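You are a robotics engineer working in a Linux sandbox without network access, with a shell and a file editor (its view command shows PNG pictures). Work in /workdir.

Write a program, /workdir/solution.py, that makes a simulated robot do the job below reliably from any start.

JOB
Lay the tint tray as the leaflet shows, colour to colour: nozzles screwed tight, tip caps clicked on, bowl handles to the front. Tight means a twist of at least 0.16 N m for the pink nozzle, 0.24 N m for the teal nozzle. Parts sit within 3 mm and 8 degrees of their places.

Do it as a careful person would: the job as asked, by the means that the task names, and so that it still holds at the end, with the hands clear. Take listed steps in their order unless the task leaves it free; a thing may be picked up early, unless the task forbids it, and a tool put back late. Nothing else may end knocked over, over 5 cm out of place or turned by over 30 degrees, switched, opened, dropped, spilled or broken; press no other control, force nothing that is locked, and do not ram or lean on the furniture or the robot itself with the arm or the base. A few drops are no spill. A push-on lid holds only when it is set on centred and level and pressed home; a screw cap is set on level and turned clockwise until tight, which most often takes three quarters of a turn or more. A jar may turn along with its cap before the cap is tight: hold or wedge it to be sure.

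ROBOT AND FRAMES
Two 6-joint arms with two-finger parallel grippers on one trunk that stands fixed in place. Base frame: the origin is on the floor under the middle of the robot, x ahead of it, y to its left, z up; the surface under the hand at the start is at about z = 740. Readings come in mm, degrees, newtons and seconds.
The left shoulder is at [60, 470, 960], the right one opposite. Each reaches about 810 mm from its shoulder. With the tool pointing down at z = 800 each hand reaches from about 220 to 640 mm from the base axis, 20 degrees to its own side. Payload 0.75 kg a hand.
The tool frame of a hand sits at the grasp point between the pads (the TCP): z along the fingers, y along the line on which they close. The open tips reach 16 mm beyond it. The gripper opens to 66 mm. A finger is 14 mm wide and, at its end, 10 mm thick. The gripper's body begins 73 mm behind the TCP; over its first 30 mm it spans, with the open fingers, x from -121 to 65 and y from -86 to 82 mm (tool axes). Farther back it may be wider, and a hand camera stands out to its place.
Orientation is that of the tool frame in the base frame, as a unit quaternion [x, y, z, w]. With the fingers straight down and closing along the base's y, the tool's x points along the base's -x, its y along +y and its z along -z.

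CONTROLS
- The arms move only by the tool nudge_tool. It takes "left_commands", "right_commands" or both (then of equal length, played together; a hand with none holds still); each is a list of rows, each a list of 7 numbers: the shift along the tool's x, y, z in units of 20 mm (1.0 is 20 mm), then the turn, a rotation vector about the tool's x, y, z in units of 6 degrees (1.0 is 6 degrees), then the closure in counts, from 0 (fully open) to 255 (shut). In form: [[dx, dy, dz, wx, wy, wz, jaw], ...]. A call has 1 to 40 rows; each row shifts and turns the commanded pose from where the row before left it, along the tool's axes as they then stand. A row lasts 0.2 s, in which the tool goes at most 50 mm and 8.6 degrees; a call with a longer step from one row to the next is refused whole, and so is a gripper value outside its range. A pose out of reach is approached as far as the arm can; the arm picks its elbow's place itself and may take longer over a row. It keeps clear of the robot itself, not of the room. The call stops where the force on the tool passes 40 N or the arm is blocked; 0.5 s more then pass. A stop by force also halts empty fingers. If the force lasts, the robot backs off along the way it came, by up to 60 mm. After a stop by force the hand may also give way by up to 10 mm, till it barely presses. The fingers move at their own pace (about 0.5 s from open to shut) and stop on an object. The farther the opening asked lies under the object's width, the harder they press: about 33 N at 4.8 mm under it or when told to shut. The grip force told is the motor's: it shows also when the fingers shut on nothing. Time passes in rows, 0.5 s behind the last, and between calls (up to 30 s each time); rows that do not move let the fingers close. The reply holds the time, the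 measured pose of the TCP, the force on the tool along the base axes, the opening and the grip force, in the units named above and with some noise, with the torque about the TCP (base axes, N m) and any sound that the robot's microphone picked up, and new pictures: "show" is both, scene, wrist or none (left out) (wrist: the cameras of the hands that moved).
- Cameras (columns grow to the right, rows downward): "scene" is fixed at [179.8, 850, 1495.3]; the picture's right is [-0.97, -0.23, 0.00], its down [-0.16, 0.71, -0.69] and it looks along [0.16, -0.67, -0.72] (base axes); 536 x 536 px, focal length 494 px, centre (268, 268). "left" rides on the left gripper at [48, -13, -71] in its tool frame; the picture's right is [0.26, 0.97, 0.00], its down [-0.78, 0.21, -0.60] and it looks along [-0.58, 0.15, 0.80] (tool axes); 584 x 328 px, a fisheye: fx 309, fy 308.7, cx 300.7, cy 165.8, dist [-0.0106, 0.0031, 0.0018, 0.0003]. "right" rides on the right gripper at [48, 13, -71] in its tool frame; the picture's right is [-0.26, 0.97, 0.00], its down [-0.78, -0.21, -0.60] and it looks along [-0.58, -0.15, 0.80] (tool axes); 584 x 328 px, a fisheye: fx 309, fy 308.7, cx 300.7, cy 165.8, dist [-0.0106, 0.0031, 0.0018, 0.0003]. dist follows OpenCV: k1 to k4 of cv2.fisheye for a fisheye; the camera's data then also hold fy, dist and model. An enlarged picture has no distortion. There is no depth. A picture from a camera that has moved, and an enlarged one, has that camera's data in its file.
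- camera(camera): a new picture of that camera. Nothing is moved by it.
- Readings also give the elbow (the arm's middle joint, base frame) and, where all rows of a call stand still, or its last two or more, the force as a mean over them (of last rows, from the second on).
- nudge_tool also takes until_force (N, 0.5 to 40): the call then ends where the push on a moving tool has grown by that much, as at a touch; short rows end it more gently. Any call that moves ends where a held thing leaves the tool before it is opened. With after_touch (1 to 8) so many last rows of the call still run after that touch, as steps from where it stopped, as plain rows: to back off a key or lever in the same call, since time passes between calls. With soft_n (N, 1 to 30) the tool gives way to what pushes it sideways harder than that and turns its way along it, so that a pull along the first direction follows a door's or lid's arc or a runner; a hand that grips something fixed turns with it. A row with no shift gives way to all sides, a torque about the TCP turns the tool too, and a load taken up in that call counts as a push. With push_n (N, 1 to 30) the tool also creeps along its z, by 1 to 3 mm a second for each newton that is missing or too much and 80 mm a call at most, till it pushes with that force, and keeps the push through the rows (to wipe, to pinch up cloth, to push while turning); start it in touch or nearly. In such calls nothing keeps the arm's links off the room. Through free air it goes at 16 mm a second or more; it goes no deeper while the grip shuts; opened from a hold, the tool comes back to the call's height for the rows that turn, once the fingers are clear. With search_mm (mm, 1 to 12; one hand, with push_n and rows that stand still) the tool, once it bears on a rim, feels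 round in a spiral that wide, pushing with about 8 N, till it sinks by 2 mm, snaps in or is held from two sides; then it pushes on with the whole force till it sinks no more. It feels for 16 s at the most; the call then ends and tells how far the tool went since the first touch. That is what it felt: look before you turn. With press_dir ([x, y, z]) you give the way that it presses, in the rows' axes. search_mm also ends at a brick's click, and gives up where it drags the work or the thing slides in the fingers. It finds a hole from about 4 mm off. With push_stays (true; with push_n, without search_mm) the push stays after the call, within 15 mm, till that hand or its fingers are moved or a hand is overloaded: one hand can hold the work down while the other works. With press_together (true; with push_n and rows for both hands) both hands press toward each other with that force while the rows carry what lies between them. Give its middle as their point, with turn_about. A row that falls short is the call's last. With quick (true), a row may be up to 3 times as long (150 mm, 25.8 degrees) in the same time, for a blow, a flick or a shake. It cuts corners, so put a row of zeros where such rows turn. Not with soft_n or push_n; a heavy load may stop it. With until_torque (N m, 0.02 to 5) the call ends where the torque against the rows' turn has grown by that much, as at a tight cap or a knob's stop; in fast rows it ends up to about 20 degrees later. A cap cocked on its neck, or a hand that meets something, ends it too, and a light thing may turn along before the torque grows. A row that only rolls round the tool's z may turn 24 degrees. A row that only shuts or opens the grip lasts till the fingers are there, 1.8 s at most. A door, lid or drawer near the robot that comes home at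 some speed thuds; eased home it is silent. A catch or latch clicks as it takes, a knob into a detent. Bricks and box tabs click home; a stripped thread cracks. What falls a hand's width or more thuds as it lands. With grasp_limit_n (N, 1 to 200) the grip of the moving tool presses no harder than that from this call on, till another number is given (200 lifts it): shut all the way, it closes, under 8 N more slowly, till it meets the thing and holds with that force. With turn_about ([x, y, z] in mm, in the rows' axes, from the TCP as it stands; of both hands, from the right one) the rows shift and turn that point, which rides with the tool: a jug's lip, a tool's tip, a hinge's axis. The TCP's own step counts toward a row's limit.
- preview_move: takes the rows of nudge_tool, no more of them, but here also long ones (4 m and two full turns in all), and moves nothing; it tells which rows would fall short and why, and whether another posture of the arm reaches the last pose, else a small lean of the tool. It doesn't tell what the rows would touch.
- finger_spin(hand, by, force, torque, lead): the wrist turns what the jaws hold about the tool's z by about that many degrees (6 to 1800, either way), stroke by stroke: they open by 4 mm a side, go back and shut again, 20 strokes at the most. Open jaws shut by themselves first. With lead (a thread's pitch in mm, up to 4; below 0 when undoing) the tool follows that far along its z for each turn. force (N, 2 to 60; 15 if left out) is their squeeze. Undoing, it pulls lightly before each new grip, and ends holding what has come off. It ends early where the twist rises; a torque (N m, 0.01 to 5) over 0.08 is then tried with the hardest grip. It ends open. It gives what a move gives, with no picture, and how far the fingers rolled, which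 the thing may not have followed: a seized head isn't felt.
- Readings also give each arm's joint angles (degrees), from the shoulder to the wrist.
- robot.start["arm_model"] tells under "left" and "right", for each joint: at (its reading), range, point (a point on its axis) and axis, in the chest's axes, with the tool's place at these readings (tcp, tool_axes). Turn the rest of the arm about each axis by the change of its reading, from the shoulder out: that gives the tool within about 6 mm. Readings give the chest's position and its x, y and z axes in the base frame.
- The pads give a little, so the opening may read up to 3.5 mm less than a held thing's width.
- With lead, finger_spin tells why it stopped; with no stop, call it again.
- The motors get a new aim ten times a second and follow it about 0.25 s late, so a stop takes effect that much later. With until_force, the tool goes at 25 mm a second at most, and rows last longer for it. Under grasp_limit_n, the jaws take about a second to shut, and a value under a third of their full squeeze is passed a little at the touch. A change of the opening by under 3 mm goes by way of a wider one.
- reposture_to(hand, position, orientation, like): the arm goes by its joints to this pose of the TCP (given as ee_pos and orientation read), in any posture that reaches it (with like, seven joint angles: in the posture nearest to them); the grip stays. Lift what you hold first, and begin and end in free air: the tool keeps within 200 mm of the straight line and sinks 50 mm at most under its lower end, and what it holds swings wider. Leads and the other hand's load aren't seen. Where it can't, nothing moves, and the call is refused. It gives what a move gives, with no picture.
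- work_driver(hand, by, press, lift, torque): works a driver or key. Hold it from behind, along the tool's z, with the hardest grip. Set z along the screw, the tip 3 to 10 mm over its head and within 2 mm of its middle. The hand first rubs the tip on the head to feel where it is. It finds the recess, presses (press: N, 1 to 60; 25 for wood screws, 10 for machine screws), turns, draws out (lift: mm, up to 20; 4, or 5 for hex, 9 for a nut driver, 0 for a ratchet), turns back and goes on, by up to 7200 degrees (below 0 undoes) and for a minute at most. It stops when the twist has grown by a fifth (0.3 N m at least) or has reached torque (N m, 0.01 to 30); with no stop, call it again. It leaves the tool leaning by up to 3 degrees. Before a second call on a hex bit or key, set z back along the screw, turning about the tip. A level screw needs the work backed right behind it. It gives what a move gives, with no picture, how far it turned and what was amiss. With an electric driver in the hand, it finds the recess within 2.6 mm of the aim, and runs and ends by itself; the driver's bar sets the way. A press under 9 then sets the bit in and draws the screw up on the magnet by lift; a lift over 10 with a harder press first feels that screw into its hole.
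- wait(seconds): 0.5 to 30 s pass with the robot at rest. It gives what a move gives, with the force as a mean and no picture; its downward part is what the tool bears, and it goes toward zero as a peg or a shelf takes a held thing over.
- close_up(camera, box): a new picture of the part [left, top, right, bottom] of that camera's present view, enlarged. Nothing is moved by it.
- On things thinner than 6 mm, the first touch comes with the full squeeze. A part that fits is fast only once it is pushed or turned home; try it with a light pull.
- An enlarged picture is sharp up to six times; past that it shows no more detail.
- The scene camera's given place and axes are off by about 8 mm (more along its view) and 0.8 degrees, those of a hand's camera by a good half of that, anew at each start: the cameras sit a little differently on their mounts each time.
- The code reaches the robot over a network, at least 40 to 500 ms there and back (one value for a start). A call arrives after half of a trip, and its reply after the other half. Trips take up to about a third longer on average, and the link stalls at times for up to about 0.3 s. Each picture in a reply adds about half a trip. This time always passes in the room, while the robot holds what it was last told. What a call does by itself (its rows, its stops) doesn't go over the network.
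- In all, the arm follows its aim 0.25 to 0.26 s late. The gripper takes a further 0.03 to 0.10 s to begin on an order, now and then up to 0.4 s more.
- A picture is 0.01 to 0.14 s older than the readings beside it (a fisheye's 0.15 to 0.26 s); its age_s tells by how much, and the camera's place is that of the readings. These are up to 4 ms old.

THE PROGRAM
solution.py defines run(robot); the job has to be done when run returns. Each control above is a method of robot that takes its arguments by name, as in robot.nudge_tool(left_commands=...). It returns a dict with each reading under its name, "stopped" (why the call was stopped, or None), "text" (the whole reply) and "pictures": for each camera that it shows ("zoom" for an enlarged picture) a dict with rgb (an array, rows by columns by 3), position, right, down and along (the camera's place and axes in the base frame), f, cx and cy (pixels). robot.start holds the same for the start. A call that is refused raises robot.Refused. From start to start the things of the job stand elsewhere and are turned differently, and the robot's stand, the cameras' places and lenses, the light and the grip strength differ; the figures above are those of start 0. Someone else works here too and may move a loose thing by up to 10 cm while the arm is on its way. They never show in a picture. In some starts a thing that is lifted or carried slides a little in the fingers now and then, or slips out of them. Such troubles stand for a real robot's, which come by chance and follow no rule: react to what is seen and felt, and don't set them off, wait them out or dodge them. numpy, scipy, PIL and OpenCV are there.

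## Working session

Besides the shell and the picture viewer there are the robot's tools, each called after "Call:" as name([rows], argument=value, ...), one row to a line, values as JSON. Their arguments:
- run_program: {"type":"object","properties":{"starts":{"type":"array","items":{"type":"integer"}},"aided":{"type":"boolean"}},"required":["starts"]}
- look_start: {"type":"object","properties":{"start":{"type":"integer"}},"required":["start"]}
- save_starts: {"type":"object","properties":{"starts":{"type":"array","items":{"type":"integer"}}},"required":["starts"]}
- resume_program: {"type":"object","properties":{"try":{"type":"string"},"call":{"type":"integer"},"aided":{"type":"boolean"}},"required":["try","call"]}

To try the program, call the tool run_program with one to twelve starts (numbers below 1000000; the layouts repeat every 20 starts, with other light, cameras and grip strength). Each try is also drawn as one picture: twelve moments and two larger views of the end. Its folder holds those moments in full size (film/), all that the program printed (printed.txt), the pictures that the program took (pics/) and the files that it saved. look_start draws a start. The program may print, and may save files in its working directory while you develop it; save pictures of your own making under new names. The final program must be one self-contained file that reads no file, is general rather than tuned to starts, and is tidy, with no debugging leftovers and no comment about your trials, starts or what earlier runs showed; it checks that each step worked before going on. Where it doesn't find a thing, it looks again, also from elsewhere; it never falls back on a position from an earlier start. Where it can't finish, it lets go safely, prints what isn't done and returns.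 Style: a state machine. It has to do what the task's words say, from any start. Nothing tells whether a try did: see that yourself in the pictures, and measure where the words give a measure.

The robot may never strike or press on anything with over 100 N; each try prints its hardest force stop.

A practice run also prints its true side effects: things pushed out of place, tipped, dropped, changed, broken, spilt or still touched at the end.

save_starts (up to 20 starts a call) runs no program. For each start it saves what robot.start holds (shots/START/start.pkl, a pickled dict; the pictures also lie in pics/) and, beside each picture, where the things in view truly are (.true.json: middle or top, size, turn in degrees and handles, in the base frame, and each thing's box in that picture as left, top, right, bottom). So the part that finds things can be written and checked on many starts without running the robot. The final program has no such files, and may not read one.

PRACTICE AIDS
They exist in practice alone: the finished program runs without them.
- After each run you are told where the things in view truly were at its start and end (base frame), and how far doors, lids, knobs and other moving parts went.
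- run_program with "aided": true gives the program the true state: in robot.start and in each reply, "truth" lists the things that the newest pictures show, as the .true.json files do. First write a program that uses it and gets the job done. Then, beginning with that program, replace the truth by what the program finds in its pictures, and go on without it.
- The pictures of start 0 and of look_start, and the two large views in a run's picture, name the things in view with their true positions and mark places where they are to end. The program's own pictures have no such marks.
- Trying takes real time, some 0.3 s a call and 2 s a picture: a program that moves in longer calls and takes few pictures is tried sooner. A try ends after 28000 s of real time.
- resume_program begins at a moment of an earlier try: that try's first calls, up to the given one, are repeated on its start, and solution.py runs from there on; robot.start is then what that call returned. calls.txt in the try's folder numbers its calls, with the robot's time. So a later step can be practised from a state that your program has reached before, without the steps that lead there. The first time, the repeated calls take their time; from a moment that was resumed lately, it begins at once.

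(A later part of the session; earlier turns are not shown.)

```bash
cd /workdir; cat src/c_shapes.py src/d_parts.py src/e_room.py
```

```text
# ---------------------------------------------------------------- shapes

TABLE = 740.0
FLOOR = 7.2
FINGERTIP = 16.5


def ring(radius, z, x=0.0, y=0.0, across=None):
    angle = np.arange(32) * 2 * np.pi / 32
    return np.c_[x + radius * np.cos(angle), y + (across or radius) * np.sin(angle), np.full(32, z)]


def oblong(xs, ys, z):
    return np.array([[xs[0], ys[0], z], [xs[1], ys[0], z], [xs[1], ys[1], z], [xs[0], ys[1], z]], float)


def dotted(line, spacing):
    """Points at most `spacing` apart along a line through the given points."""
    run = np.r_[0.0, np.cumsum(np.linalg.norm(np.diff(line, axis=0), axis=1) + 1e-9)]
    at = np.linspace(0, run[-1], int(run[-1] / spacing) + 2)
    return np.stack([np.interp(at, run, column) for column in line.T], axis=1)


class Piece:
    """A convex piece of one colour, spanned by a stack of sections; `bore` holds the rims of a hole through it."""

    def __init__(self, colour, *sections, bore=()):
        self.colour, self.sections, self.bore = colour, sections, list(bore)
        self.points = np.concatenate(sections)
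        self.faces = self._faces()

    def skin(self, spacing):
        """Points all over its walls."""
        loops = [self.sections[0]]
        for low, high in zip(self.sections, self.sections[1:]):
            count = int(np.linalg.norm(high - low, axis=1).max() / spacing) + 1
            loops += [low + (high - low) * (i + 1) / count for i in range(count)]
        return np.concatenate([dotted(np.r_[loop, loop[:1]], spacing)[1:] for loop in loops])

    def distance(self, points):
        return (points @ self.faces[:, :3].T + self.faces[:, 3]).max(axis=1)

    def _faces(self):
        """The planes of a plain solid round it: normals and offsets."""
        middle = self.points.mean(axis=0)
        few = np.concatenate([section[::max(1, len(section) // 8)] for section in self.sections])
        normals = np.unique(ConvexHull(few - middle).equations[:, :3].round(2), axis=0)
        return np.c_[normals, -(self.points @ normals.T).max(axis=0)]


def turned(colour, *profile):
    return Piece(colour, *[ring(radius, z) for radius, z in profile])


def block(colour, xs, ys, zs):
    return Piece(colour, oblong(xs, ys, zs[0]), oblong(xs, ys, zs[1]))


def bottle_shape(colour):
    return [turned(PLAIN, (20.5, 0), (22, 2), (22, 66)), turned(colour, (22.1, 66), (22.1, 87)),
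            turned(PLAIN, (22.1, 87), (11.5, 100)), turned(PLAIN, (11.5, 100), (11.5, 114)),
            turned(DARK, (8.45, 113.9), (8.45, 114))]


def nozzle_shape(colour):
    return [turned(colour, (15.45, 0), (15.45, 16.9), (14.7, 17.9)), turned(colour, (11, 17.9), (5.9, 31)),
            turned(colour, (5.9, 31), (5.65, 38)), turned(PLAIN, (2.8, 38), (2.8, 46), (1.3, 50))]


def cap_shape(colour):
    return [turned(colour, (6.05, 0), (6.05, 17), (5.2, 18))]


def tube_shape(colour):
    def section(z):
        t = (z - 24) / 96
        return ring(12.2 - 10.7 * t, z, across=12.2 + 6.6 * t)

    return [turned(PLAIN, (8, 0), (9, 1), (9, 20)), Piece(PLAIN, ring(9, 20), section(24), section(38)),
            Piece(colour, section(38), section(111)), Piece(PLAIN, section(111), section(120))]


def brush_shape(colour):
    def section(half, z):
        return oblong((-3, 3), (-half, half), z)

    return [turned(colour, (1, 0), (3.35, 12), (3.35, 107)), Piece(colour, section(3.9, 107), section(7.8, 133.7)),
            Piece(colour, section(7.8, 133.7), section(19.7, 150.8), section(19.7, 164.3)),
            block(PLAIN, (-2, 2), (-19, 19), (164.3, 190))]


def bowl_shape(colour):
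    return [turned(colour, (35.5, 0), (35.5, 13)), turned(colour, (35.5, 13), (45.6, 27), (50.5, 40), (53.9, 51.6)),
            block(colour, (53, 81.2), (-11.2, 11.2), (44.4, 51))]


def rest_shape():
    return [block(PLAIN, (-45, 45), (y - 5, y + 5), (0, 10)) for y in (-40, 40)] + [block(PLAIN, (-6, 6), (-35, 35), (0, 4))]


def hand_shape(side, gap):
    pieces = []
    for way in (-1, 1):
        levels = [((-22, 20), 7, 28, -70), ((-31, 28), 6, 29, -42), ((-24, 18), 4, 24, -22), ((-1.5, 9), 0, 3, FINGERTIP)]
        pieces.append(Piece(PLAIN, *[oblong(xs, way * (gap / 2 + np.array([inner, outer])), z) for xs, inner, outer, z in levels]))
    camera = 13 if side == "right" else -13
    return pieces + [block(PLAIN, (-30, 30), (-86, 86), (-100, -68)), block(PLAIN, (-38, 36), (-32, 32), (-220, -100)),
                     block(PLAIN, (30, 66), (camera - 14, camera + 14), (-89, -62)),
                     Piece(PLAIN, oblong((-66, -38), (-26, 26), -137), oblong((-121, -38), (-26, 26), -112),
                           oblong((-109, -100), (-26, 26), -88))]


#                     x, y of the pink one, outer radius, bore, mouth, height
SOCKETS = {"bottle": (62.0, 36.0, 26.9, 23.0, 24.8, 32.2),
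           "tube": (66.0, 92.0, 13.4, 9.55, 11.55, 25.3),
           "brush": (60.0, 140.0, 8.9, 4.05, 6.0, 52.0),
           "bowl": (-38.0, 80.0, 41.1, 37.1, 38.85, 18.2)}


def tray_shape():
    pieces = []
    for x, y, outer, bore, mouth, top in SOCKETS.values():
        for colour in (PINK, TEAL):
            rims = [ring(radius, z, x, y * colour) for radius, z in ((bore, FLOOR), (bore, top - 3), (mouth, top))]
            pieces.append(Piece(colour, ring(outer, FLOOR, x, y * colour), ring(outer, top, x, y * colour), bore=rims))
    return pieces


TRAY_RIM = ([block(PLAIN, (x - 3, x + 3), (-165, 165), (0, 15)) for x in (-97, 97)]
            + [block(PLAIN, (-100, 100), (y - 3, y + 3), (0, 15)) for y in (-162, 162)])
NOZZLE_SEAT = 100.0
CAP_SEAT = 38.0


# ---------------------------------------------------------------- the parts and the ways to hold them

ALL_ROUND = tuple(range(0, 360, 15))
EITHER_WAY = (0, 180)


class Grip:
    """A way to hold a part: the tool's pose in the part's frame, to be turned about its axis by one of `angles`."""

    def __init__(self, pose, width, angles, cost):
        self.pose, self.width, self.angles, self.cost = pose, width, angles, cost


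def grips_across(height, past, width, leans, angles=ALL_ROUND, cost=0.0, pad=4.0):
    """Grips across the part's axis at this height, the tips reaching `past` it.

    A lean of 0 is from the top; above 0 the camera is on the side of the part's foot.
    """
    return [Grip(pointing((0, 0, height), 0, lean) @ shift(-pad, 0, past - FINGERTIP), width, angles, cost + min(abs(lean), 90) / 90)
            for lean in leans]


def rim_grips():
    wall = shift(51.0, 0, 42.5)
    return [Grip(wall @ turn(y=tilt) @ pointing((0, 0, 0), yaw, lean) @ shift(-4, 0, -8), 3.0, ALL_ROUND[3:-2], abs(lean) / 60)
            for tilt in (16,) for yaw in (90, -90) for lean in (-15, 0, 15, 30)]


def lying(height, pitch=0.0, at=0.0):
    """The pose of a part on its side, head along x, with the point `at` on its axis `height` over the ground."""
    return shift(z=height) @ turn(y=90 + pitch) @ shift(z=-at)


class Kind:
    """What the pink and the teal part of one kind share.

    `spins` are the turns about its axis that suit its place, `sink` is how deep it goes into or
    onto that place, and `rests` are the poses in which it stays on level ground.
    """

    def __init__(self, name, shape, grips, spins, sink, rests):
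        self.name, self.shape, self.grips, self.spins, self.sink, self.rests = name, shape, grips, spins, sink, rests
        self.force = 25.0


UPRIGHT = np.eye(4)
SIDELONG = (55, 65, 75, 90, 105, 120, 135, -60, -75, -90, -105, -120, -135)
ASKEW = (0, 15, 165, 180, 195, 345)
BOTTLE = Kind("bottle", bottle_shape, grips_across(72, 11, 44, (-15, 0, 15, 30, 45) + SIDELONG), ALL_ROUND, 25,
              [UPRIGHT, lying(22, at=60)])
NOZZLE = Kind("nozzle", nozzle_shape,
              grips_across(10.5, 8, 31, (-15, 0, 15, 30), pad=2.5) + grips_across(11.5, 6, 31, (40, 50), cost=0.3)
              + grips_across(9, 7, 31, SIDELONG, cost=0.6),
              ALL_ROUND, 14, [UPRIGHT, lying(15.5, at=15), lying(15.5, 23, at=17)])
CAP = Kind("tip cap", cap_shape,
           grips_across(11, 7, 12, (-15, 0, 15, 30, 40, 50)) + grips_across(10, 3.5, 12, (65, 75, 90, 105, 120, -60, -75, -90, -120), cost=0.6)
           + grips_across(9, 5, 12, (135, 150, 165), cost=0.6),
           ALL_ROUND, 12, [UPRIGHT, lying(6, at=9), shift(z=18) @ turn(x=180)])
TUBE = Kind("tube", tube_shape,
            grips_across(52, 7, 28, SIDELONG, EITHER_WAY, 0.1) + grips_across(66, 6, 30, SIDELONG[:4], EITHER_WAY, 0.2)
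            + grips_across(45, 3.5, 27, SIDELONG, ASKEW, 0.7) + grips_across(98, 10, 34, (0, 15, 30, 45), EITHER_WAY),
            (90, 270), 18, [lying(10.3, 5, at=60)])
BRUSH = Kind("brush", brush_shape,
             grips_across(96, 6.5, 6.7, SIDELONG) + grips_across(96, 1.8, 6.7, (60, 75, 90, -75), EITHER_WAY, 0.8)
             + grips_across(157, 8, 39, (0, 15, 30, 45), EITHER_WAY),
             EITHER_WAY, 45, [lying(13.5, at=107), lying(3.4, at=107)])
BOWL = Kind("bowl", bowl_shape, rim_grips(), (180,), 11, [UPRIGHT])


class Thing:
    """A thing and where it is believed to be; `grip` is its pose in the frame of the tool that holds it."""

    def __init__(self, name, pieces, kind=None, colour=PLAIN):
        self.name, self.pieces, self.kind, self.colour = name, pieces, kind, colour
        self.skin = np.concatenate([piece.skin(5.0) for piece in pieces])
        self.middle = (self.skin.min(axis=0) + self.skin.max(axis=0)) / 2
        self.pose = None
        self.grip = None
        self.seated = False

    def points(self, pose=None):
        return carry(self.pose if pose is None else pose, self.skin)

    def centre(self):
        return carry(self.pose, self.middle)


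# ---------------------------------------------------------------- the room, and keeping clear of it

OPEN = 66.0
BACK_OFF = 45.0


class Solids:
    """Convex pieces, each grown by its margin, for quick tests against many points."""

    def __init__(self, pieces, margins, pose=np.eye(4)):
        faces = [piece.faces @ invert(pose) - [0, 0, 0, margin] for piece, margin in zip(pieces, margins)]
        self.starts = np.cumsum([0] + [len(some) for some in faces[:-1]])
        self.faces = np.concatenate(faces).astype(np.float32)
        skins = [np.r_[piece.skin(24.0), piece.points[::max(1, len(piece.points) // 16)]] for piece in pieces]
        self.points = carry(pose, np.concatenate(skins))
        self.margins = np.repeat(margins, [len(skin) for skin in skins])

    def distance(self, points):
        if not len(points):
            return 99.0
        return float(np.maximum.reduceat(self.faces[:, :3] @ points.T.astype(np.float32) + self.faces[:, 3:], self.starts).min())


@functools.lru_cache(maxsize=None)
def hand_solids(side, gap):
    return Solids(hand_shape(side, gap), [0.0, 0.0, 4.0, 4.0, 4.0, 4.0])


UPPER_BALLS = np.array([[0.2, 0.35, 0.5, 0.65, 0.8, 0.92, 1.0], [52, 52, 52, 52, 60, 75, 55]])
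FORE_BALLS = np.array([[0.1, 0.17, 0.22, 0.27, 0.32, 0.37, 0.42, 0.48, 0.55, 0.63, 0.72, 0.81, 0.9, 1.0],
                       [44, 30, 26, 26, 26, 26, 26, 29, 31, 35, 37, 38, 38, 38]])
BALL_RADII = np.r_[UPPER_BALLS[1], FORE_BALLS[1]]


def arm_balls(side, q):
    """The tool's pose, and the centres of balls that fill the upper arm and the forearm."""
    elbow, wrist, pose = links(side, q)
    upper = SHOULDER[side] + np.outer(UPPER_BALLS[0], elbow - SHOULDER[side])
    return pose, np.r_[upper, elbow + np.outer(FORE_BALLS[0], wrist - elbow)]


class Room:
    """The furniture, the things on the table and the arms."""

    def __init__(self):
        self.tray = Thing("tray", tray_shape() + TRAY_RIM)
        self.rest = Thing("brush rest", rest_shape())
        self.parts = [Thing("%s %s" % (name, kind.name), kind.shape(colour), kind, colour)
                      for kind in (BOTTLE, NOZZLE, CAP, TUBE, BRUSH, BOWL) for name, colour in (("pink", PINK), ("teal", TEAL))]
        self.corner = None
        self.arms = []

    def part(self, kind, colour):
        return next(part for part in self.parts if part.kind is kind and part.colour == colour)

    def things(self):
        return [thing for thing in [self.tray, self.rest] + self.parts if thing.pose is not None]

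    def base_of(self, part):
        """The thing that carries the part once it is in its place."""
        below = {NOZZLE: BOTTLE, CAP: NOZZLE}.get(part.kind)
        return self.part(below, part.colour) if below else self.tray

    def seat_of(self, part, base=None):
        """The part's pose in its place, but for its spin."""
        base = self.base_of(part).pose if base is None else base
        if part.kind.name in SOCKETS:
            x, y = SOCKETS[part.kind.name][:2]
            return base @ shift(x, y * part.colour, FLOOR)
        return base @ shift(z=NOZZLE_SEAT if part.kind is NOZZLE else CAP_SEAT)

    def move(self, thing, pose):
        """Gives a thing a new believed pose; the parts that sit in or on it go along."""
        for part in self.parts:
            if part.seated and self.base_of(part) is thing:
                self.move(part, pose @ invert(thing.pose) @ part.pose)
        thing.pose = pose

    def boxes(self):
        """The furniture as boxes: the way into each one's frame, and its half sizes."""
        x, y = self.corner
        reach = max([self.tray.pose[0, 3] + 245] + [thing.points()[:, 0].max() + 10 for thing in self.things() if thing.grip is None])
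        spans = [((-300, 172), (-640, 640), (820, 882)), ((x, x + 700), (y, y + 2000), (600, TABLE)),
                 ((x + 85, x + 430), (y - 900, y - 37), (0, 1345)), ((x + 68, x + 430), (y - 900, y - 20), (1295, 1345))]
        boxes = [(shift(*-np.mean(span, axis=1)), np.ptp(span, axis=1) / 2) for span in spans]
        leaflet = shift(reach, y + 700, TABLE) @ turn(y=34) @ shift(50, 0, 165)
        return boxes + [(invert(leaflet), np.array([50, 600, 165])), (invert(self.tray.pose), np.array([100, 165, FLOOR]))]

    def space(self, arm, without=(), alone=False):
        return Space(self, arm, without, alone)


class Space:
    """The room as it stands now, as one arm has to reckon with it."""

    def __init__(self, room, arm, without, alone):
        self.side = arm.side
        self.cloud = np.concatenate([thing.points() for thing in room.things() if thing.grip is None and thing not in without])
        boxes = room.boxes()
        self.turns = np.concatenate([into[:3, :3] for into, _ in boxes])
        self.shifts = np.concatenate([into[:3, 3] for into, _ in boxes])[:, None]
        self.halves = np.concatenate([half for _, half in boxes])[:, None]
        other = next(one for one in room.arms if one is not arm)
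        pose, centres = arm_balls(other.side, other.home if alone else other.q)
        hand = carry(pose, hand_solids(other.side, OPEN).points[::4])
        self.other, self.other_radii = np.r_[centres, hand], np.r_[BALL_RADII, np.full(len(hand), 15.0)] + 28.0

    def off_furniture(self, points):
        beyond = (np.abs(self.turns @ points.T + self.shifts) - self.halves).reshape(-1, 3, len(points))
        return (np.sqrt((np.maximum(beyond, 0) ** 2).sum(axis=1)) + np.minimum(beyond.max(axis=1), 0)).min(axis=0)

    def clearance(self, q, gap, load=None):
        """How far the arm, and the solids `load` in its hand, keep from everything, beyond their margins."""
        pose, centres = arm_balls(self.side, q)
        least, radii, limb = 99.0, BALL_RADII, len(BALL_RADII)
        for solids in [hand_solids(self.side, float(round(gap)))] + ([load] if load else []):
            points = carry(pose, solids.points)
            centres, radii = np.r_[centres, points], np.r_[radii, solids.margins]
            near = ((self.cloud > points.min(axis=0) - 30) & (self.cloud < points.max(axis=0) + 30)).all(axis=1)
            least = min(least, solids.distance(carry(invert(pose), self.cloud[near])))
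        least = min(least, (self.off_furniture(centres) - radii).min())
        if least < 0:
            return least
        low = np.flatnonzero(centres[:limb, 2] < TABLE + 260)
        if len(low):
            least = min(least, (cdist(centres[low], self.cloud[::4]).min(axis=1) - radii[low]).min() - 6.0)
        few = np.r_[0:limb, limb:len(centres):4]
        return min(least, (cdist(centres[few], self.other) - radii[few, None] - self.other_radii).min())
```

```bash
cd /workdir; cat src/f_plan.py src/g_arm.py
```

```text
# ---------------------------------------------------------------- planning


def strain(q):
    """How ill a posture suits fine work: a stretched elbow, a straight wrist, a joint near its end."""
    room = np.minimum(q - JOINT_LOW, JOINT_HIGH - q)
    return float((np.maximum(0, 1 - room / [10, 8, 25, 40, 25, 15]) ** 2) @ [1, 1, 1.5, 1, 1.5, 1] + abs(q[3]) / 200)


def opening(grip):
    return min(OPEN, grip.width + 16.0)


def reach_cost(space, pose, gap, lift):
    """The cost of coming to this pose along the fingers and of leaving it upward; None where that can't be done."""
    postures = [posture(space.side, pose)]
    if postures[0] is None:
        return None
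    postures += [posture(space.side, other) for other in (pose @ shift(z=-BACK_OFF), shift(z=lift) @ pose)]
    if any(q is None or np.abs(q - postures[0]).max() > 45 for q in postures):
        return None
    cost = max(strain(q) for q in postures)
    for q, wanted in zip(postures, (8.0, 15.0, 15.0)):
        clear = space.clearance(q, gap)
        if clear < 0:
            return None
        cost += max(0.0, 1 - clear / wanted) ** 2
    return cost


class Station:
    """A pose that a part has or may be given, and the holds that reach it there.

    A hold is (arm, grip, angle); `holds` gives each one's cost and the spin that the part then gets.
    """

    def __init__(self, room, part, pose, spins=(0,), socketed=False, arms=None, grips=None):
        self.pose, self.socketed, self.holds = pose, socketed, {}
        self.lift = (part.kind.sink if socketed else 10.0) + 22.0
        for arm in arms or room.arms:
            space = room.space(arm, without=[part] + ([room.base_of(part)] if part.kind in (NOZZLE, CAP) and socketed else []), alone=True)
            for grip in grips or part.kind.grips:
                costs = {}
                for angle in {(angle + spin) % 360 for angle in grip.angles for spin in spins}:
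                    tool = pose @ turn(z=angle) @ grip.pose
                    cost = reach_cost(space, tool, opening(grip), self.lift)
                    if cost is not None:
                        costs[angle] = cost + (2.0 * tool[2, 1]) ** 2
                for angle in grip.angles:
                    ways = [(costs[(angle + spin) % 360], spin) for spin in spins if (angle + spin) % 360 in costs]
                    if ways:
                        self.holds[arm, grip, angle] = min(ways)


class Leg:
    """One carrying of a part, with one hold, from station to station."""

    def __init__(self, start, end, hold):
        self.start, self.end = start, end
        self.arm, self.grip, self.angle = hold
        cost, self.spin = end.holds[hold]
        self.cost = 1.5 + self.grip.cost + start.holds[hold][0] + cost


def best_leg(start, end, barred=()):
    legs = [Leg(start, end, hold) for hold in start.holds if hold in end.holds and hold not in barred]
    return min(legs, key=lambda leg: leg.cost, default=None)


def free_spots(room, part, arms):
    """Poses in which the part could be put down for a moment, the handiest for these arms first."""
    tray, found, chosen = room.tray.pose, [], []
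    near = cKDTree(np.concatenate([thing.points()[:, :2] for thing in room.things() if thing is not part]))
    rest = part.kind.rests[-1 if part.kind is BRUSH else 0]
    for x, y, yaw in itertools.product(range(-110, 230, 15), range(-330, 460, 15), range(0, 360, 45) if part.kind in (TUBE, BRUSH, BOWL) else (0,)):
        pose = tray @ shift(x, y, FLOOR if abs(x) < 100 and abs(y) < 165 else 0.0) @ turn(z=yaw) @ rest
        points = carry(pose, part.skin[::11])[:, :2]
        gap = near.query(points)[0].min()
        if gap > 8 and (points > room.corner + 25).all():
            far = [norm(points.mean(axis=0) - SHOULDER[arm.side][:2]) for arm in arms]
            found.append((max(np.abs(np.subtract(far, 430)).max(), 60) - 3 * min(gap, 40), pose))
    for _, pose in sorted(found, key=lambda spot: spot[0]):
        middle = carry(pose, part.middle)
        if all(norm(middle - carry(other, part.middle)) > 50 or norm(pose[:3, :3] - other[:3, :3]) > 0.5 for other in chosen):
            chosen.append(pose)
            yield pose


def plan_carrying(room, part, barred=()):
    """The legs of the cheapest way to bring the part to its place, with regrips where one hold won't do."""
    kind, seat = part.kind, room.seat_of(part)
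    here = Station(room, part, part.pose, socketed=part.seated)
    goal = Station(room, part, seat, kind.spins, socketed=True)
    unturned = Station(room, part, seat, ALL_ROUND, socketed=True) if kind in (TUBE, BRUSH) else None

    @functools.lru_cache(maxsize=None)
    def turning(spin):
        return best_leg(Station(room, part, seat @ turn(z=spin), socketed=True), goal)

    def finish(start, barred=()):
        ways = [[best_leg(start, goal, barred)]]
        if unturned and not start.socketed:
            legs = [Leg(start, unturned, hold) for hold in start.holds if hold in unturned.holds and hold not in barred]
            ways += [[leg, turning(leg.spin % 180)] for leg in sorted(legs, key=lambda leg: leg.cost)[:3]]
        return [way for way in ways if all(way)]

    def cost(way):
        return sum(leg.cost for leg in way) + (0 if way[-1].end is goal else 20)

    ways = finish(here, barred)
    if here.holds and goal.holds and not part.seated:
        arms = {min(station.holds, key=station.holds.get)[0] for station in (here, goal)}
        for count, pose in enumerate(itertools.islice(free_spots(room, part, arms), 48)):
            if ways and min(map(cost, ways)) < 6.0 + count / 2:
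                break
            spot = Station(room, part, pose, ALL_ROUND if kind in (BOTTLE, NOZZLE, CAP) else (0,))
            first = best_leg(here, spot, barred)
            if first:
                ways += [[first] + way for way in finish(spot) + [[]]]
    return min(ways, key=cost, default=None)


# ---------------------------------------------------------------- ways through the room

CRUISE = TABLE + 135.0


class Trouble(Exception):
    """A step did not work out as it should."""


def stride(a, b):
    """How far apart two poses of the tool are; a degree counts as 5 mm."""
    way = step_of(invert(a) @ b)
    return max(norm(way[:3]), 5.0 * norm(way[3:]))


def joint_line(side, a, b):
    count = int(max(np.abs(b - a) * [9, 10, 8, 5, 5, 5]) / 16) + 1
    return [a + (b - a) * (i + 1) / count for i in range(count)]


def tool_line(side, a, b):
    """The postures along the straight line between two poses; None if one is out of reach."""
    count = int(stride(a, b) / 12) + 1
    path = [backward(side, blend(a, b, i / count)) for i in range(count + 1)]
    if any(q is None or (q < JOINT_LOW - 1.5).any() or (q > JOINT_HIGH + 1.5).any() for q in path):
        return None
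    return path[1:] if np.abs(np.diff(path, axis=0)).max() < 20 else None


def paced(side, path, pace):
    """Postures one row apart along a path, setting off and arriving gently."""
    poses = [forward(side, q) for q in path]
    run = np.cumsum([0.0] + [stride(a, b) + 1e-6 for a, b in zip(poses, poses[1:])])
    marks = [0.0]
    while marks[-1] < run[-1]:
        marks.append(marks[-1] + min(pace, 6 + 0.7 * marks[-1], 4 + 0.4 * (run[-1] - marks[-1])))
    return list(np.stack([np.interp(marks[1:], run, column) for column in np.transpose(path)], axis=1))


class Router:
    """Finds one arm's way: up from between the things, over them, and down again."""

    def __init__(self, room, arm):
        self.side, self.space, self.load = arm.side, room.space(arm), arm.load
        self.gap = arm.gap if arm.load else arm.opening
        self.solids = arm.load and Solids(arm.load.pieces, [0.0] * len(arm.load.pieces), arm.load.grip)
        self.points = np.concatenate([one.points for one in (hand_solids(arm.side, OPEN), self.solids) if one])
        self.level = arm.load is not None and arm.load.kind is BOTTLE and arm.load.pose[2, 2] > 0.9

    def lowest(self, q):
        pose = forward(self.side, q)
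        return (self.points @ pose[2, :3]).min() + pose[2, 3]

    def clearance(self, q):
        return self.space.clearance(q, self.gap, self.solids)

    def passes(self, path, margin, height=0.0):
        path = path[len(path) // 2::-1] + path[len(path) // 2 + 1:]
        if self.level and any((forward(self.side, q) @ self.load.grip)[2, 2] < 0.93 for q in path):
            return False
        return all(self.lowest(q) >= height for q in path) and all(self.clearance(q) >= margin for q in path)

    def climb(self, q):
        pose, rise = forward(self.side, q), CRUISE - self.lowest(q)
        inward = unit(np.r_[(SHOULDER[self.side] - pose[:3, 3])[:2], 0.0])
        margin, best = min(self.clearance(q), 12.0) - 1.0, [q]
        for slant in (0 * inward, 0.4 * inward, -0.7 * pose[:3, 2], inward, -0.5 * inward, 2 * inward):
            way = UP + slant * [1, 1, 0]
            for share in (1.0, 0.6, 0.3) if rise > 2 else ():
                path = tool_line(self.side, pose, shift(*way * rise * share) @ pose)
                if path and self.lowest(path[-1]) > self.lowest(best[-1]) + 5 and self.passes(path, margin):
                    best = [q] + path
        return best

    def stopovers(self, a, b):
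        """Postures high over the table by way of which the arm may get from a to b."""
        chance, poses = np.random.default_rng(0), [forward(self.side, q) for q in (a, b)]
        for count in range(1500):
            place = blend(*poses, chance.random())[:3, 3] + (chance.normal(size=3) + [0, 0, 0.5]) * min(30 + count, 150)
            turned = turn(z=chance.uniform(-180, 180)) @ poses[count % 2] if count % 3 else blend(*poses, chance.random())
            q = posture(self.side, frame(turned[:3, :3], place))
            if q is not None:
                yield q

    def cruise(self, a, b):
        margin = min(self.clearance(a), self.clearance(b), 22.0) - 1.0
        height = min(self.lowest(a), self.lowest(b), CRUISE) - 12.0

        def link(a, b):
            lines = (joint_line(self.side, a, b), tool_line(self.side, forward(self.side, a), forward(self.side, b)))
            return next(([a] + line for line in lines if line and self.passes(line, margin, height)), None)

        direct = link(a, b)
        if direct:
            return [direct]
        outs, ins = [], []
        for via in itertools.islice((q for q in self.stopovers(a, b) if self.passes([q], margin, height)), 120):
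            out, back = link(a, via), link(via, b)
            if out and back:
                return [out, back]
            pairs = [(out, other) for other in ins[-4:] if out] + [(other, back) for other in outs[-4:] if back]
            for first, last in pairs:
                middle = link(first[-1], last[0])
                if middle:
                    return [first, middle, last]
            outs, ins = outs + [out] * bool(out), ins + [back] * bool(back)
        raise Trouble("the %s arm finds no free way" % self.side)

    def way(self, start, goal):
        up, down = self.climb(start), self.climb(goal)[::-1]
        return [path for path in [up] + self.cruise(up[-1], down[0]) + [down] if len(path) > 1]


# ---------------------------------------------------------------- the arms

#                      waist, shoulder, elbow, forearm, wrist, roll
LAG_RISING = np.array([-0.20, 0.40, -0.10, -0.17, -0.15, -0.2])
LAG_FALLING = np.array([0.20, 2.30, 0.75, 0.20, 0.25, 0.2])
LAG_LIMIT = np.array([0.4, 1.6, 1.0, 0.9, 1.0, 0.6])
LEARNING = np.array([0.2, 0.6, 0.4, 0.1, 0.1, 0.1])
BAND = LAG_FALLING - LAG_RISING
COUPLING = np.array([0.7, 0.2, 0.6, 0.8, 0.8, 0.8])
EFFORT = np.array([0.5, 1.0, 0.7, 0.35, 0.35, 0.15])
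STIFFNESS = np.radians([60.0, 265.0, 260.0, 10.4, 37.5, 10.4])


def weighting(axis, across, along):
    """Scales a miss of the tool by its tolerances across and along an axis."""
    lengthwise, weight = np.outer(axis, axis), np.eye(6) * 0.8
    weight[:3, :3] = (np.eye(3) - lengthwise) / across + lengthwise / along
    return weight


class Arm:
    """One arm. Poses and joint angles are true ones: the readings plus the calibrated offsets.

    Friction lets a joint rest anywhere in a band round its command, so one that comes rising stops
    at another lag than one that comes falling. `lag` holds both as they usually are, `edge` as they
    were last felt; they are added to the commands in advance.
    """

    def __init__(self, robot, side, room):
        self.robot, self.side, self.room = robot, side, room
        self.lens = View(robot.start["pictures"][side])
        self.offset = np.zeros(6)
        self.lag = np.array([LAG_RISING, LAG_FALLING])
        self.edge = self.lag.copy()
        self.sightings = []
        self.opening = OPEN
        self.load = None
        self.read(robot.start)
        self.given_mount = self.mount = invert(self.reading) @ self.lens.given
        self.command = self.reading
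        self.home = self.q

    def read(self, reply):
        side = self.side
        self.reply = reply
        self.reading = frame(Rotation.from_quat(reply[side + "_orientation"]).as_matrix(), reply[side + "_ee_pos"])
        self.gap = reply[side + "_finger_gap"]
        self.twist = float(np.dot(reply[side + "_ft_torque"], self.reading[:3, 2]))
        self._stands_at(self.reading)
        if "commanded pose is now the measured" in reply["text"]:
            self.command = self.reading

    def _stands_at(self, reading):
        self.angles = backward(self.side, reading)
        if self.angles is None:
            j, way = self.reply[self.side + "_joint angles"], 1 if self.side == "left" else -1
            self.angles = np.array([-way * j[0], j[1], j[3], way * j[4], j[5], way * j[6]])
        if self.load:
            self.load.pose = self.pose @ self.load.grip

    @property
    def q(self):
        return self.angles + self.offset

    @property
    def pose(self):
        return forward(self.side, self.q)

    @property
    def aimed(self):
        aimed = backward(self.side, self.command)
        return self.angles - self.edge.mean(axis=0) if aimed is None else aimed

    def take_over(self):
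        """Gives the arm a command that is known exactly, where it stands."""
        goal = forward(self.side, self.angles - self.lag.mean(axis=0))
        turned = Rotation.from_matrix(goal[:3, :3]).as_quat()
        try:
            reply = self.robot.reposture_to(hand=self.side, position=goal[:3, 3].tolist(), orientation=turned.tolist())
        except self.robot.Refused:
            return
        self.command = goal
        self.read(reply)

    def send(self, goals, **options):
        """Plays rows through these commanded poses. The robot takes rows to 0.1 mm and 0.01 degrees."""
        rows, poses, pose = [], [], self.command
        jaw = int(round(np.clip(255 * (1 - self.opening / OPEN), 0, 255)))
        for goal in goals:
            count = int(stride(pose, goal) / 42) + 1
            for target in [blend(pose, goal, (i + 1) / count) for i in range(count)]:
                way = step_of(invert(pose) @ target)
                way = np.r_[way[:3].round(1), way[3:].round(2)]
                rows.append(np.r_[way[:3] / 20, way[3:] / 6].tolist() + [jaw])
                pose = pose @ step(way)
                poses.append(pose)
        for first in range(0, len(rows), 40):
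            reply = self.robot.nudge_tool(**{self.side + "_commands": rows[first:first + 40]}, **options)
            self.command = poses[first:first + 40][-1]
            self.read(reply)
            if reply["stopped"]:
                raise Trouble("the %s arm was stopped: %s" % (self.side, reply["stopped"]))

    def set_fingers(self, opening, **options):
        self.opening = opening
        self.send([self.command] * 3, **options)

    def aim(self, q, push):
        """The command for resting at q, leaning into each joint's friction by `push` (-1 to 1)."""
        return q - self.offset - self.edge.mean(axis=0) + (self.edge[1] - self.edge[0]) / 2 * push

    def pressure(self, force):
        """What to add to the command for the tool to press with this force."""
        return np.degrees(jacobian(self.side, self.q)[:3].T @ force) / 1000 / STIFFNESS

    def drive(self, aims):
        self.send([forward(self.side, aim) for aim in aims])

    def relax(self):
        """Takes the command back to where the tool presses on nothing."""
        self.edge = self.lag.copy()
        self.drive([self.aim(self.q, 0.0)] * 2)

    def bearing(self):
        """The force with which a tool on its way down bears on what is under it, by the shoulder's lag."""
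        return float((self.lag[0] - self.angles + self.aimed)[1] / self.pressure(-UP)[1])

    def _feel_edges(self, asked, moved, force=0.0):
        """A joint that has moved stands at an edge of its band; one that has not is still inside it."""
        lag, short = self.angles - self.aimed, 0.1 * BAND * np.sign(asked)
        inside = np.clip(lag - short, *self.edge) + short
        change = lag - np.where(moved > 0.04, self.edge[0], np.where(moved < -0.04, self.edge[1], inside))
        nearer = np.abs(lag - self.edge).argmin(axis=0) == [[0], [1]]
        usual = np.array([LAG_RISING, LAG_FALLING])
        loaded = usual + self.pressure(force * UP)
        self.edge = np.clip(self.edge + change * np.where(nearer, 1.0, COUPLING), np.minimum(usual, loaded) - LAG_LIMIT,
                            np.maximum(usual, loaded) + LAG_LIMIT)

    def follow(self, path, free=True, extra=0.0):
        """Moves through the postures in `path`, one row each; `extra` is added to the commands."""
        self.edge = self.lag.copy()
        push = np.clip((self.aimed - self.aim(self.q, 0.0)) / (BAND / 2), -1, 1)
        travel, aims = np.zeros(6), []
        for q, change in zip(path, np.diff(np.r_[[self.q], path], axis=0)):
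            travel = np.where(travel * change >= 0, travel, 0.0) + change
            push = np.clip(push + change / 0.12, -1, 1)
            aims.append(self.aim(q, push) + extra)
        self.drive(aims + [aims[-1]] * 2)
        if free:
            self._feel_edges(np.zeros(6), np.where(np.abs(travel) > 0.8, travel, 0.0))
            self.lag += LEARNING * (self.edge - self.lag)
            self.lag[1] = np.maximum(self.lag[1], self.lag[0] + 0.5 * BAND)

    def travel(self, goal):
        """Goes to this posture, keeping clear of everything."""
        paths = Router(self.room, self).way(self.q, goal)
        self.follow([q for path in paths for q in paced(self.side, path, 38.0)])

    def slide(self, goal, pace=15.0, free=True, extra=0.0):
        """Goes to this pose along a straight line."""
        path = tool_line(self.side, self.pose, goal)
        if path is None:
            raise Trouble("the %s arm can't reach along its line" % self.side)
        self.follow(paced(self.side, [self.q] + path, pace), free, extra)

    def miss(self, goal, point):
        return np.r_[carry(goal, point) - carry(self.pose, point), turn_of(goal @ invert(self.pose))]

    def correct(self, goal, point, weight, force=0.0):
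        """One step toward the goal, by the joints with little friction and those that need not turn round."""
        before, aimed, miss = self.q, self.aimed, weight @ self.miss(goal, point)
        slope = jacobian(self.side, before)
        slope[:3] += np.cross(np.radians(slope[3:]).T, self.pose[:3, :3] @ point).T
        slack = np.zeros(6)
        for _ in range(3):
            effort = np.diag(EFFORT * 0.6 + 2.5 * slack) / max(1.0, norm(miss) / 6)
            change = np.linalg.lstsq(np.r_[weight @ slope, effort], np.r_[miss, np.zeros(6)], rcond=None)[0]
            slack = np.maximum(slack, np.sign(change) * (self.aim(before, np.sign(change)) - aimed))
        change[np.abs(change) * np.linalg.norm(weight @ slope, axis=0) < 0.2] = 0.0
        self.drive([np.where(change == 0, aimed, self.aim(before + change, np.sign(change)))] * 2)
        self._feel_edges(change, self.q - before, force)
        DEV['it'] = DEV.get('it', 0) + 1

    def settle(self, goal, point=(0, 0, 0), axis=UP, across=0.7, along=2.0, tries=8):
        """Works the tool's `point` onto its place at the pose `goal`; returns by how much it still misses."""
        weight = weighting(axis, across, along)
        for _ in range(tries):
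            miss = self.miss(goal, point)
            if norm((weight @ miss)[:3]) < 1.0 and norm(miss[3:]) < 1.5:
                break
            self.correct(goal, point, weight)
        return self.miss(goal, point)[:3]

    def steer(self, goal, point=(0, 0, 0), pace=8.0, across=1.2):
        """Goes toward this pose in short, corrected steps; returns how far short of it the tool was held up."""
        start = self.pose
        way = carry(goal, point) - carry(start, point)
        count = int(norm(way) / pace) + 1
        for i in range(count):
            miss = self.settle(blend(start, goal, (i + 1) / count), point, unit(way), across, 2.5, tries=3)
            if miss @ unit(way) > 4.0:
                break
        return float((carry(goal, point) - carry(self.pose, point)) @ unit(way))

    def bear_down(self, goal, point, force, pace=3.0, across=0.8):
        """Goes down to the goal, keeping plumb over it, or till it bears with this force; returns the height left."""
        weight, held_up = weighting(UP, across, 1.2), False
        for _ in range(40):
            height = -self.miss(goal, point)[2]
            if height < 0.8 or (held_up and self.bearing() > force):
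                break
            if held_up and self.bearing() > 1.0:
                self.edge += self.pressure(UP * max(1.0, force / 6))
            self.correct(shift(z=max(height - (1.0 if held_up else pace), 0.0)) @ goal, point, weight, force)
            held_up = -self.miss(goal, point)[2] > height - (0.6 if held_up else 0.35 * min(pace, height))
            note('   bear', -self.miss(goal, point), self.bearing(), self.reply[self.side + '_contact_force'])
        return -self.miss(goal, point)[2]

    def camera_at(self, pose):
        """The hand camera's plain view as it would stand at this pose of the tool."""
        self.lens.pose = pose @ self.mount
        return self.lens

    def look(self, points=None, span=120.0):
        """An undistorted picture around these points, at least `span` wide there, or of all that the camera sees."""
        lens = self.camera_at(self.pose)
        box = [0, 0, int(lens.size[0]), int(lens.size[1])] if points is None else lens.box_around(points, span)
        view = View(self.robot.close_up(camera=self.side, box=box)["pictures"]["zoom"])
        self._stands_at(view.given @ invert(self.given_mount))
        view.pose, view.side = self.pose @ self.mount, self.side
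        return view
```

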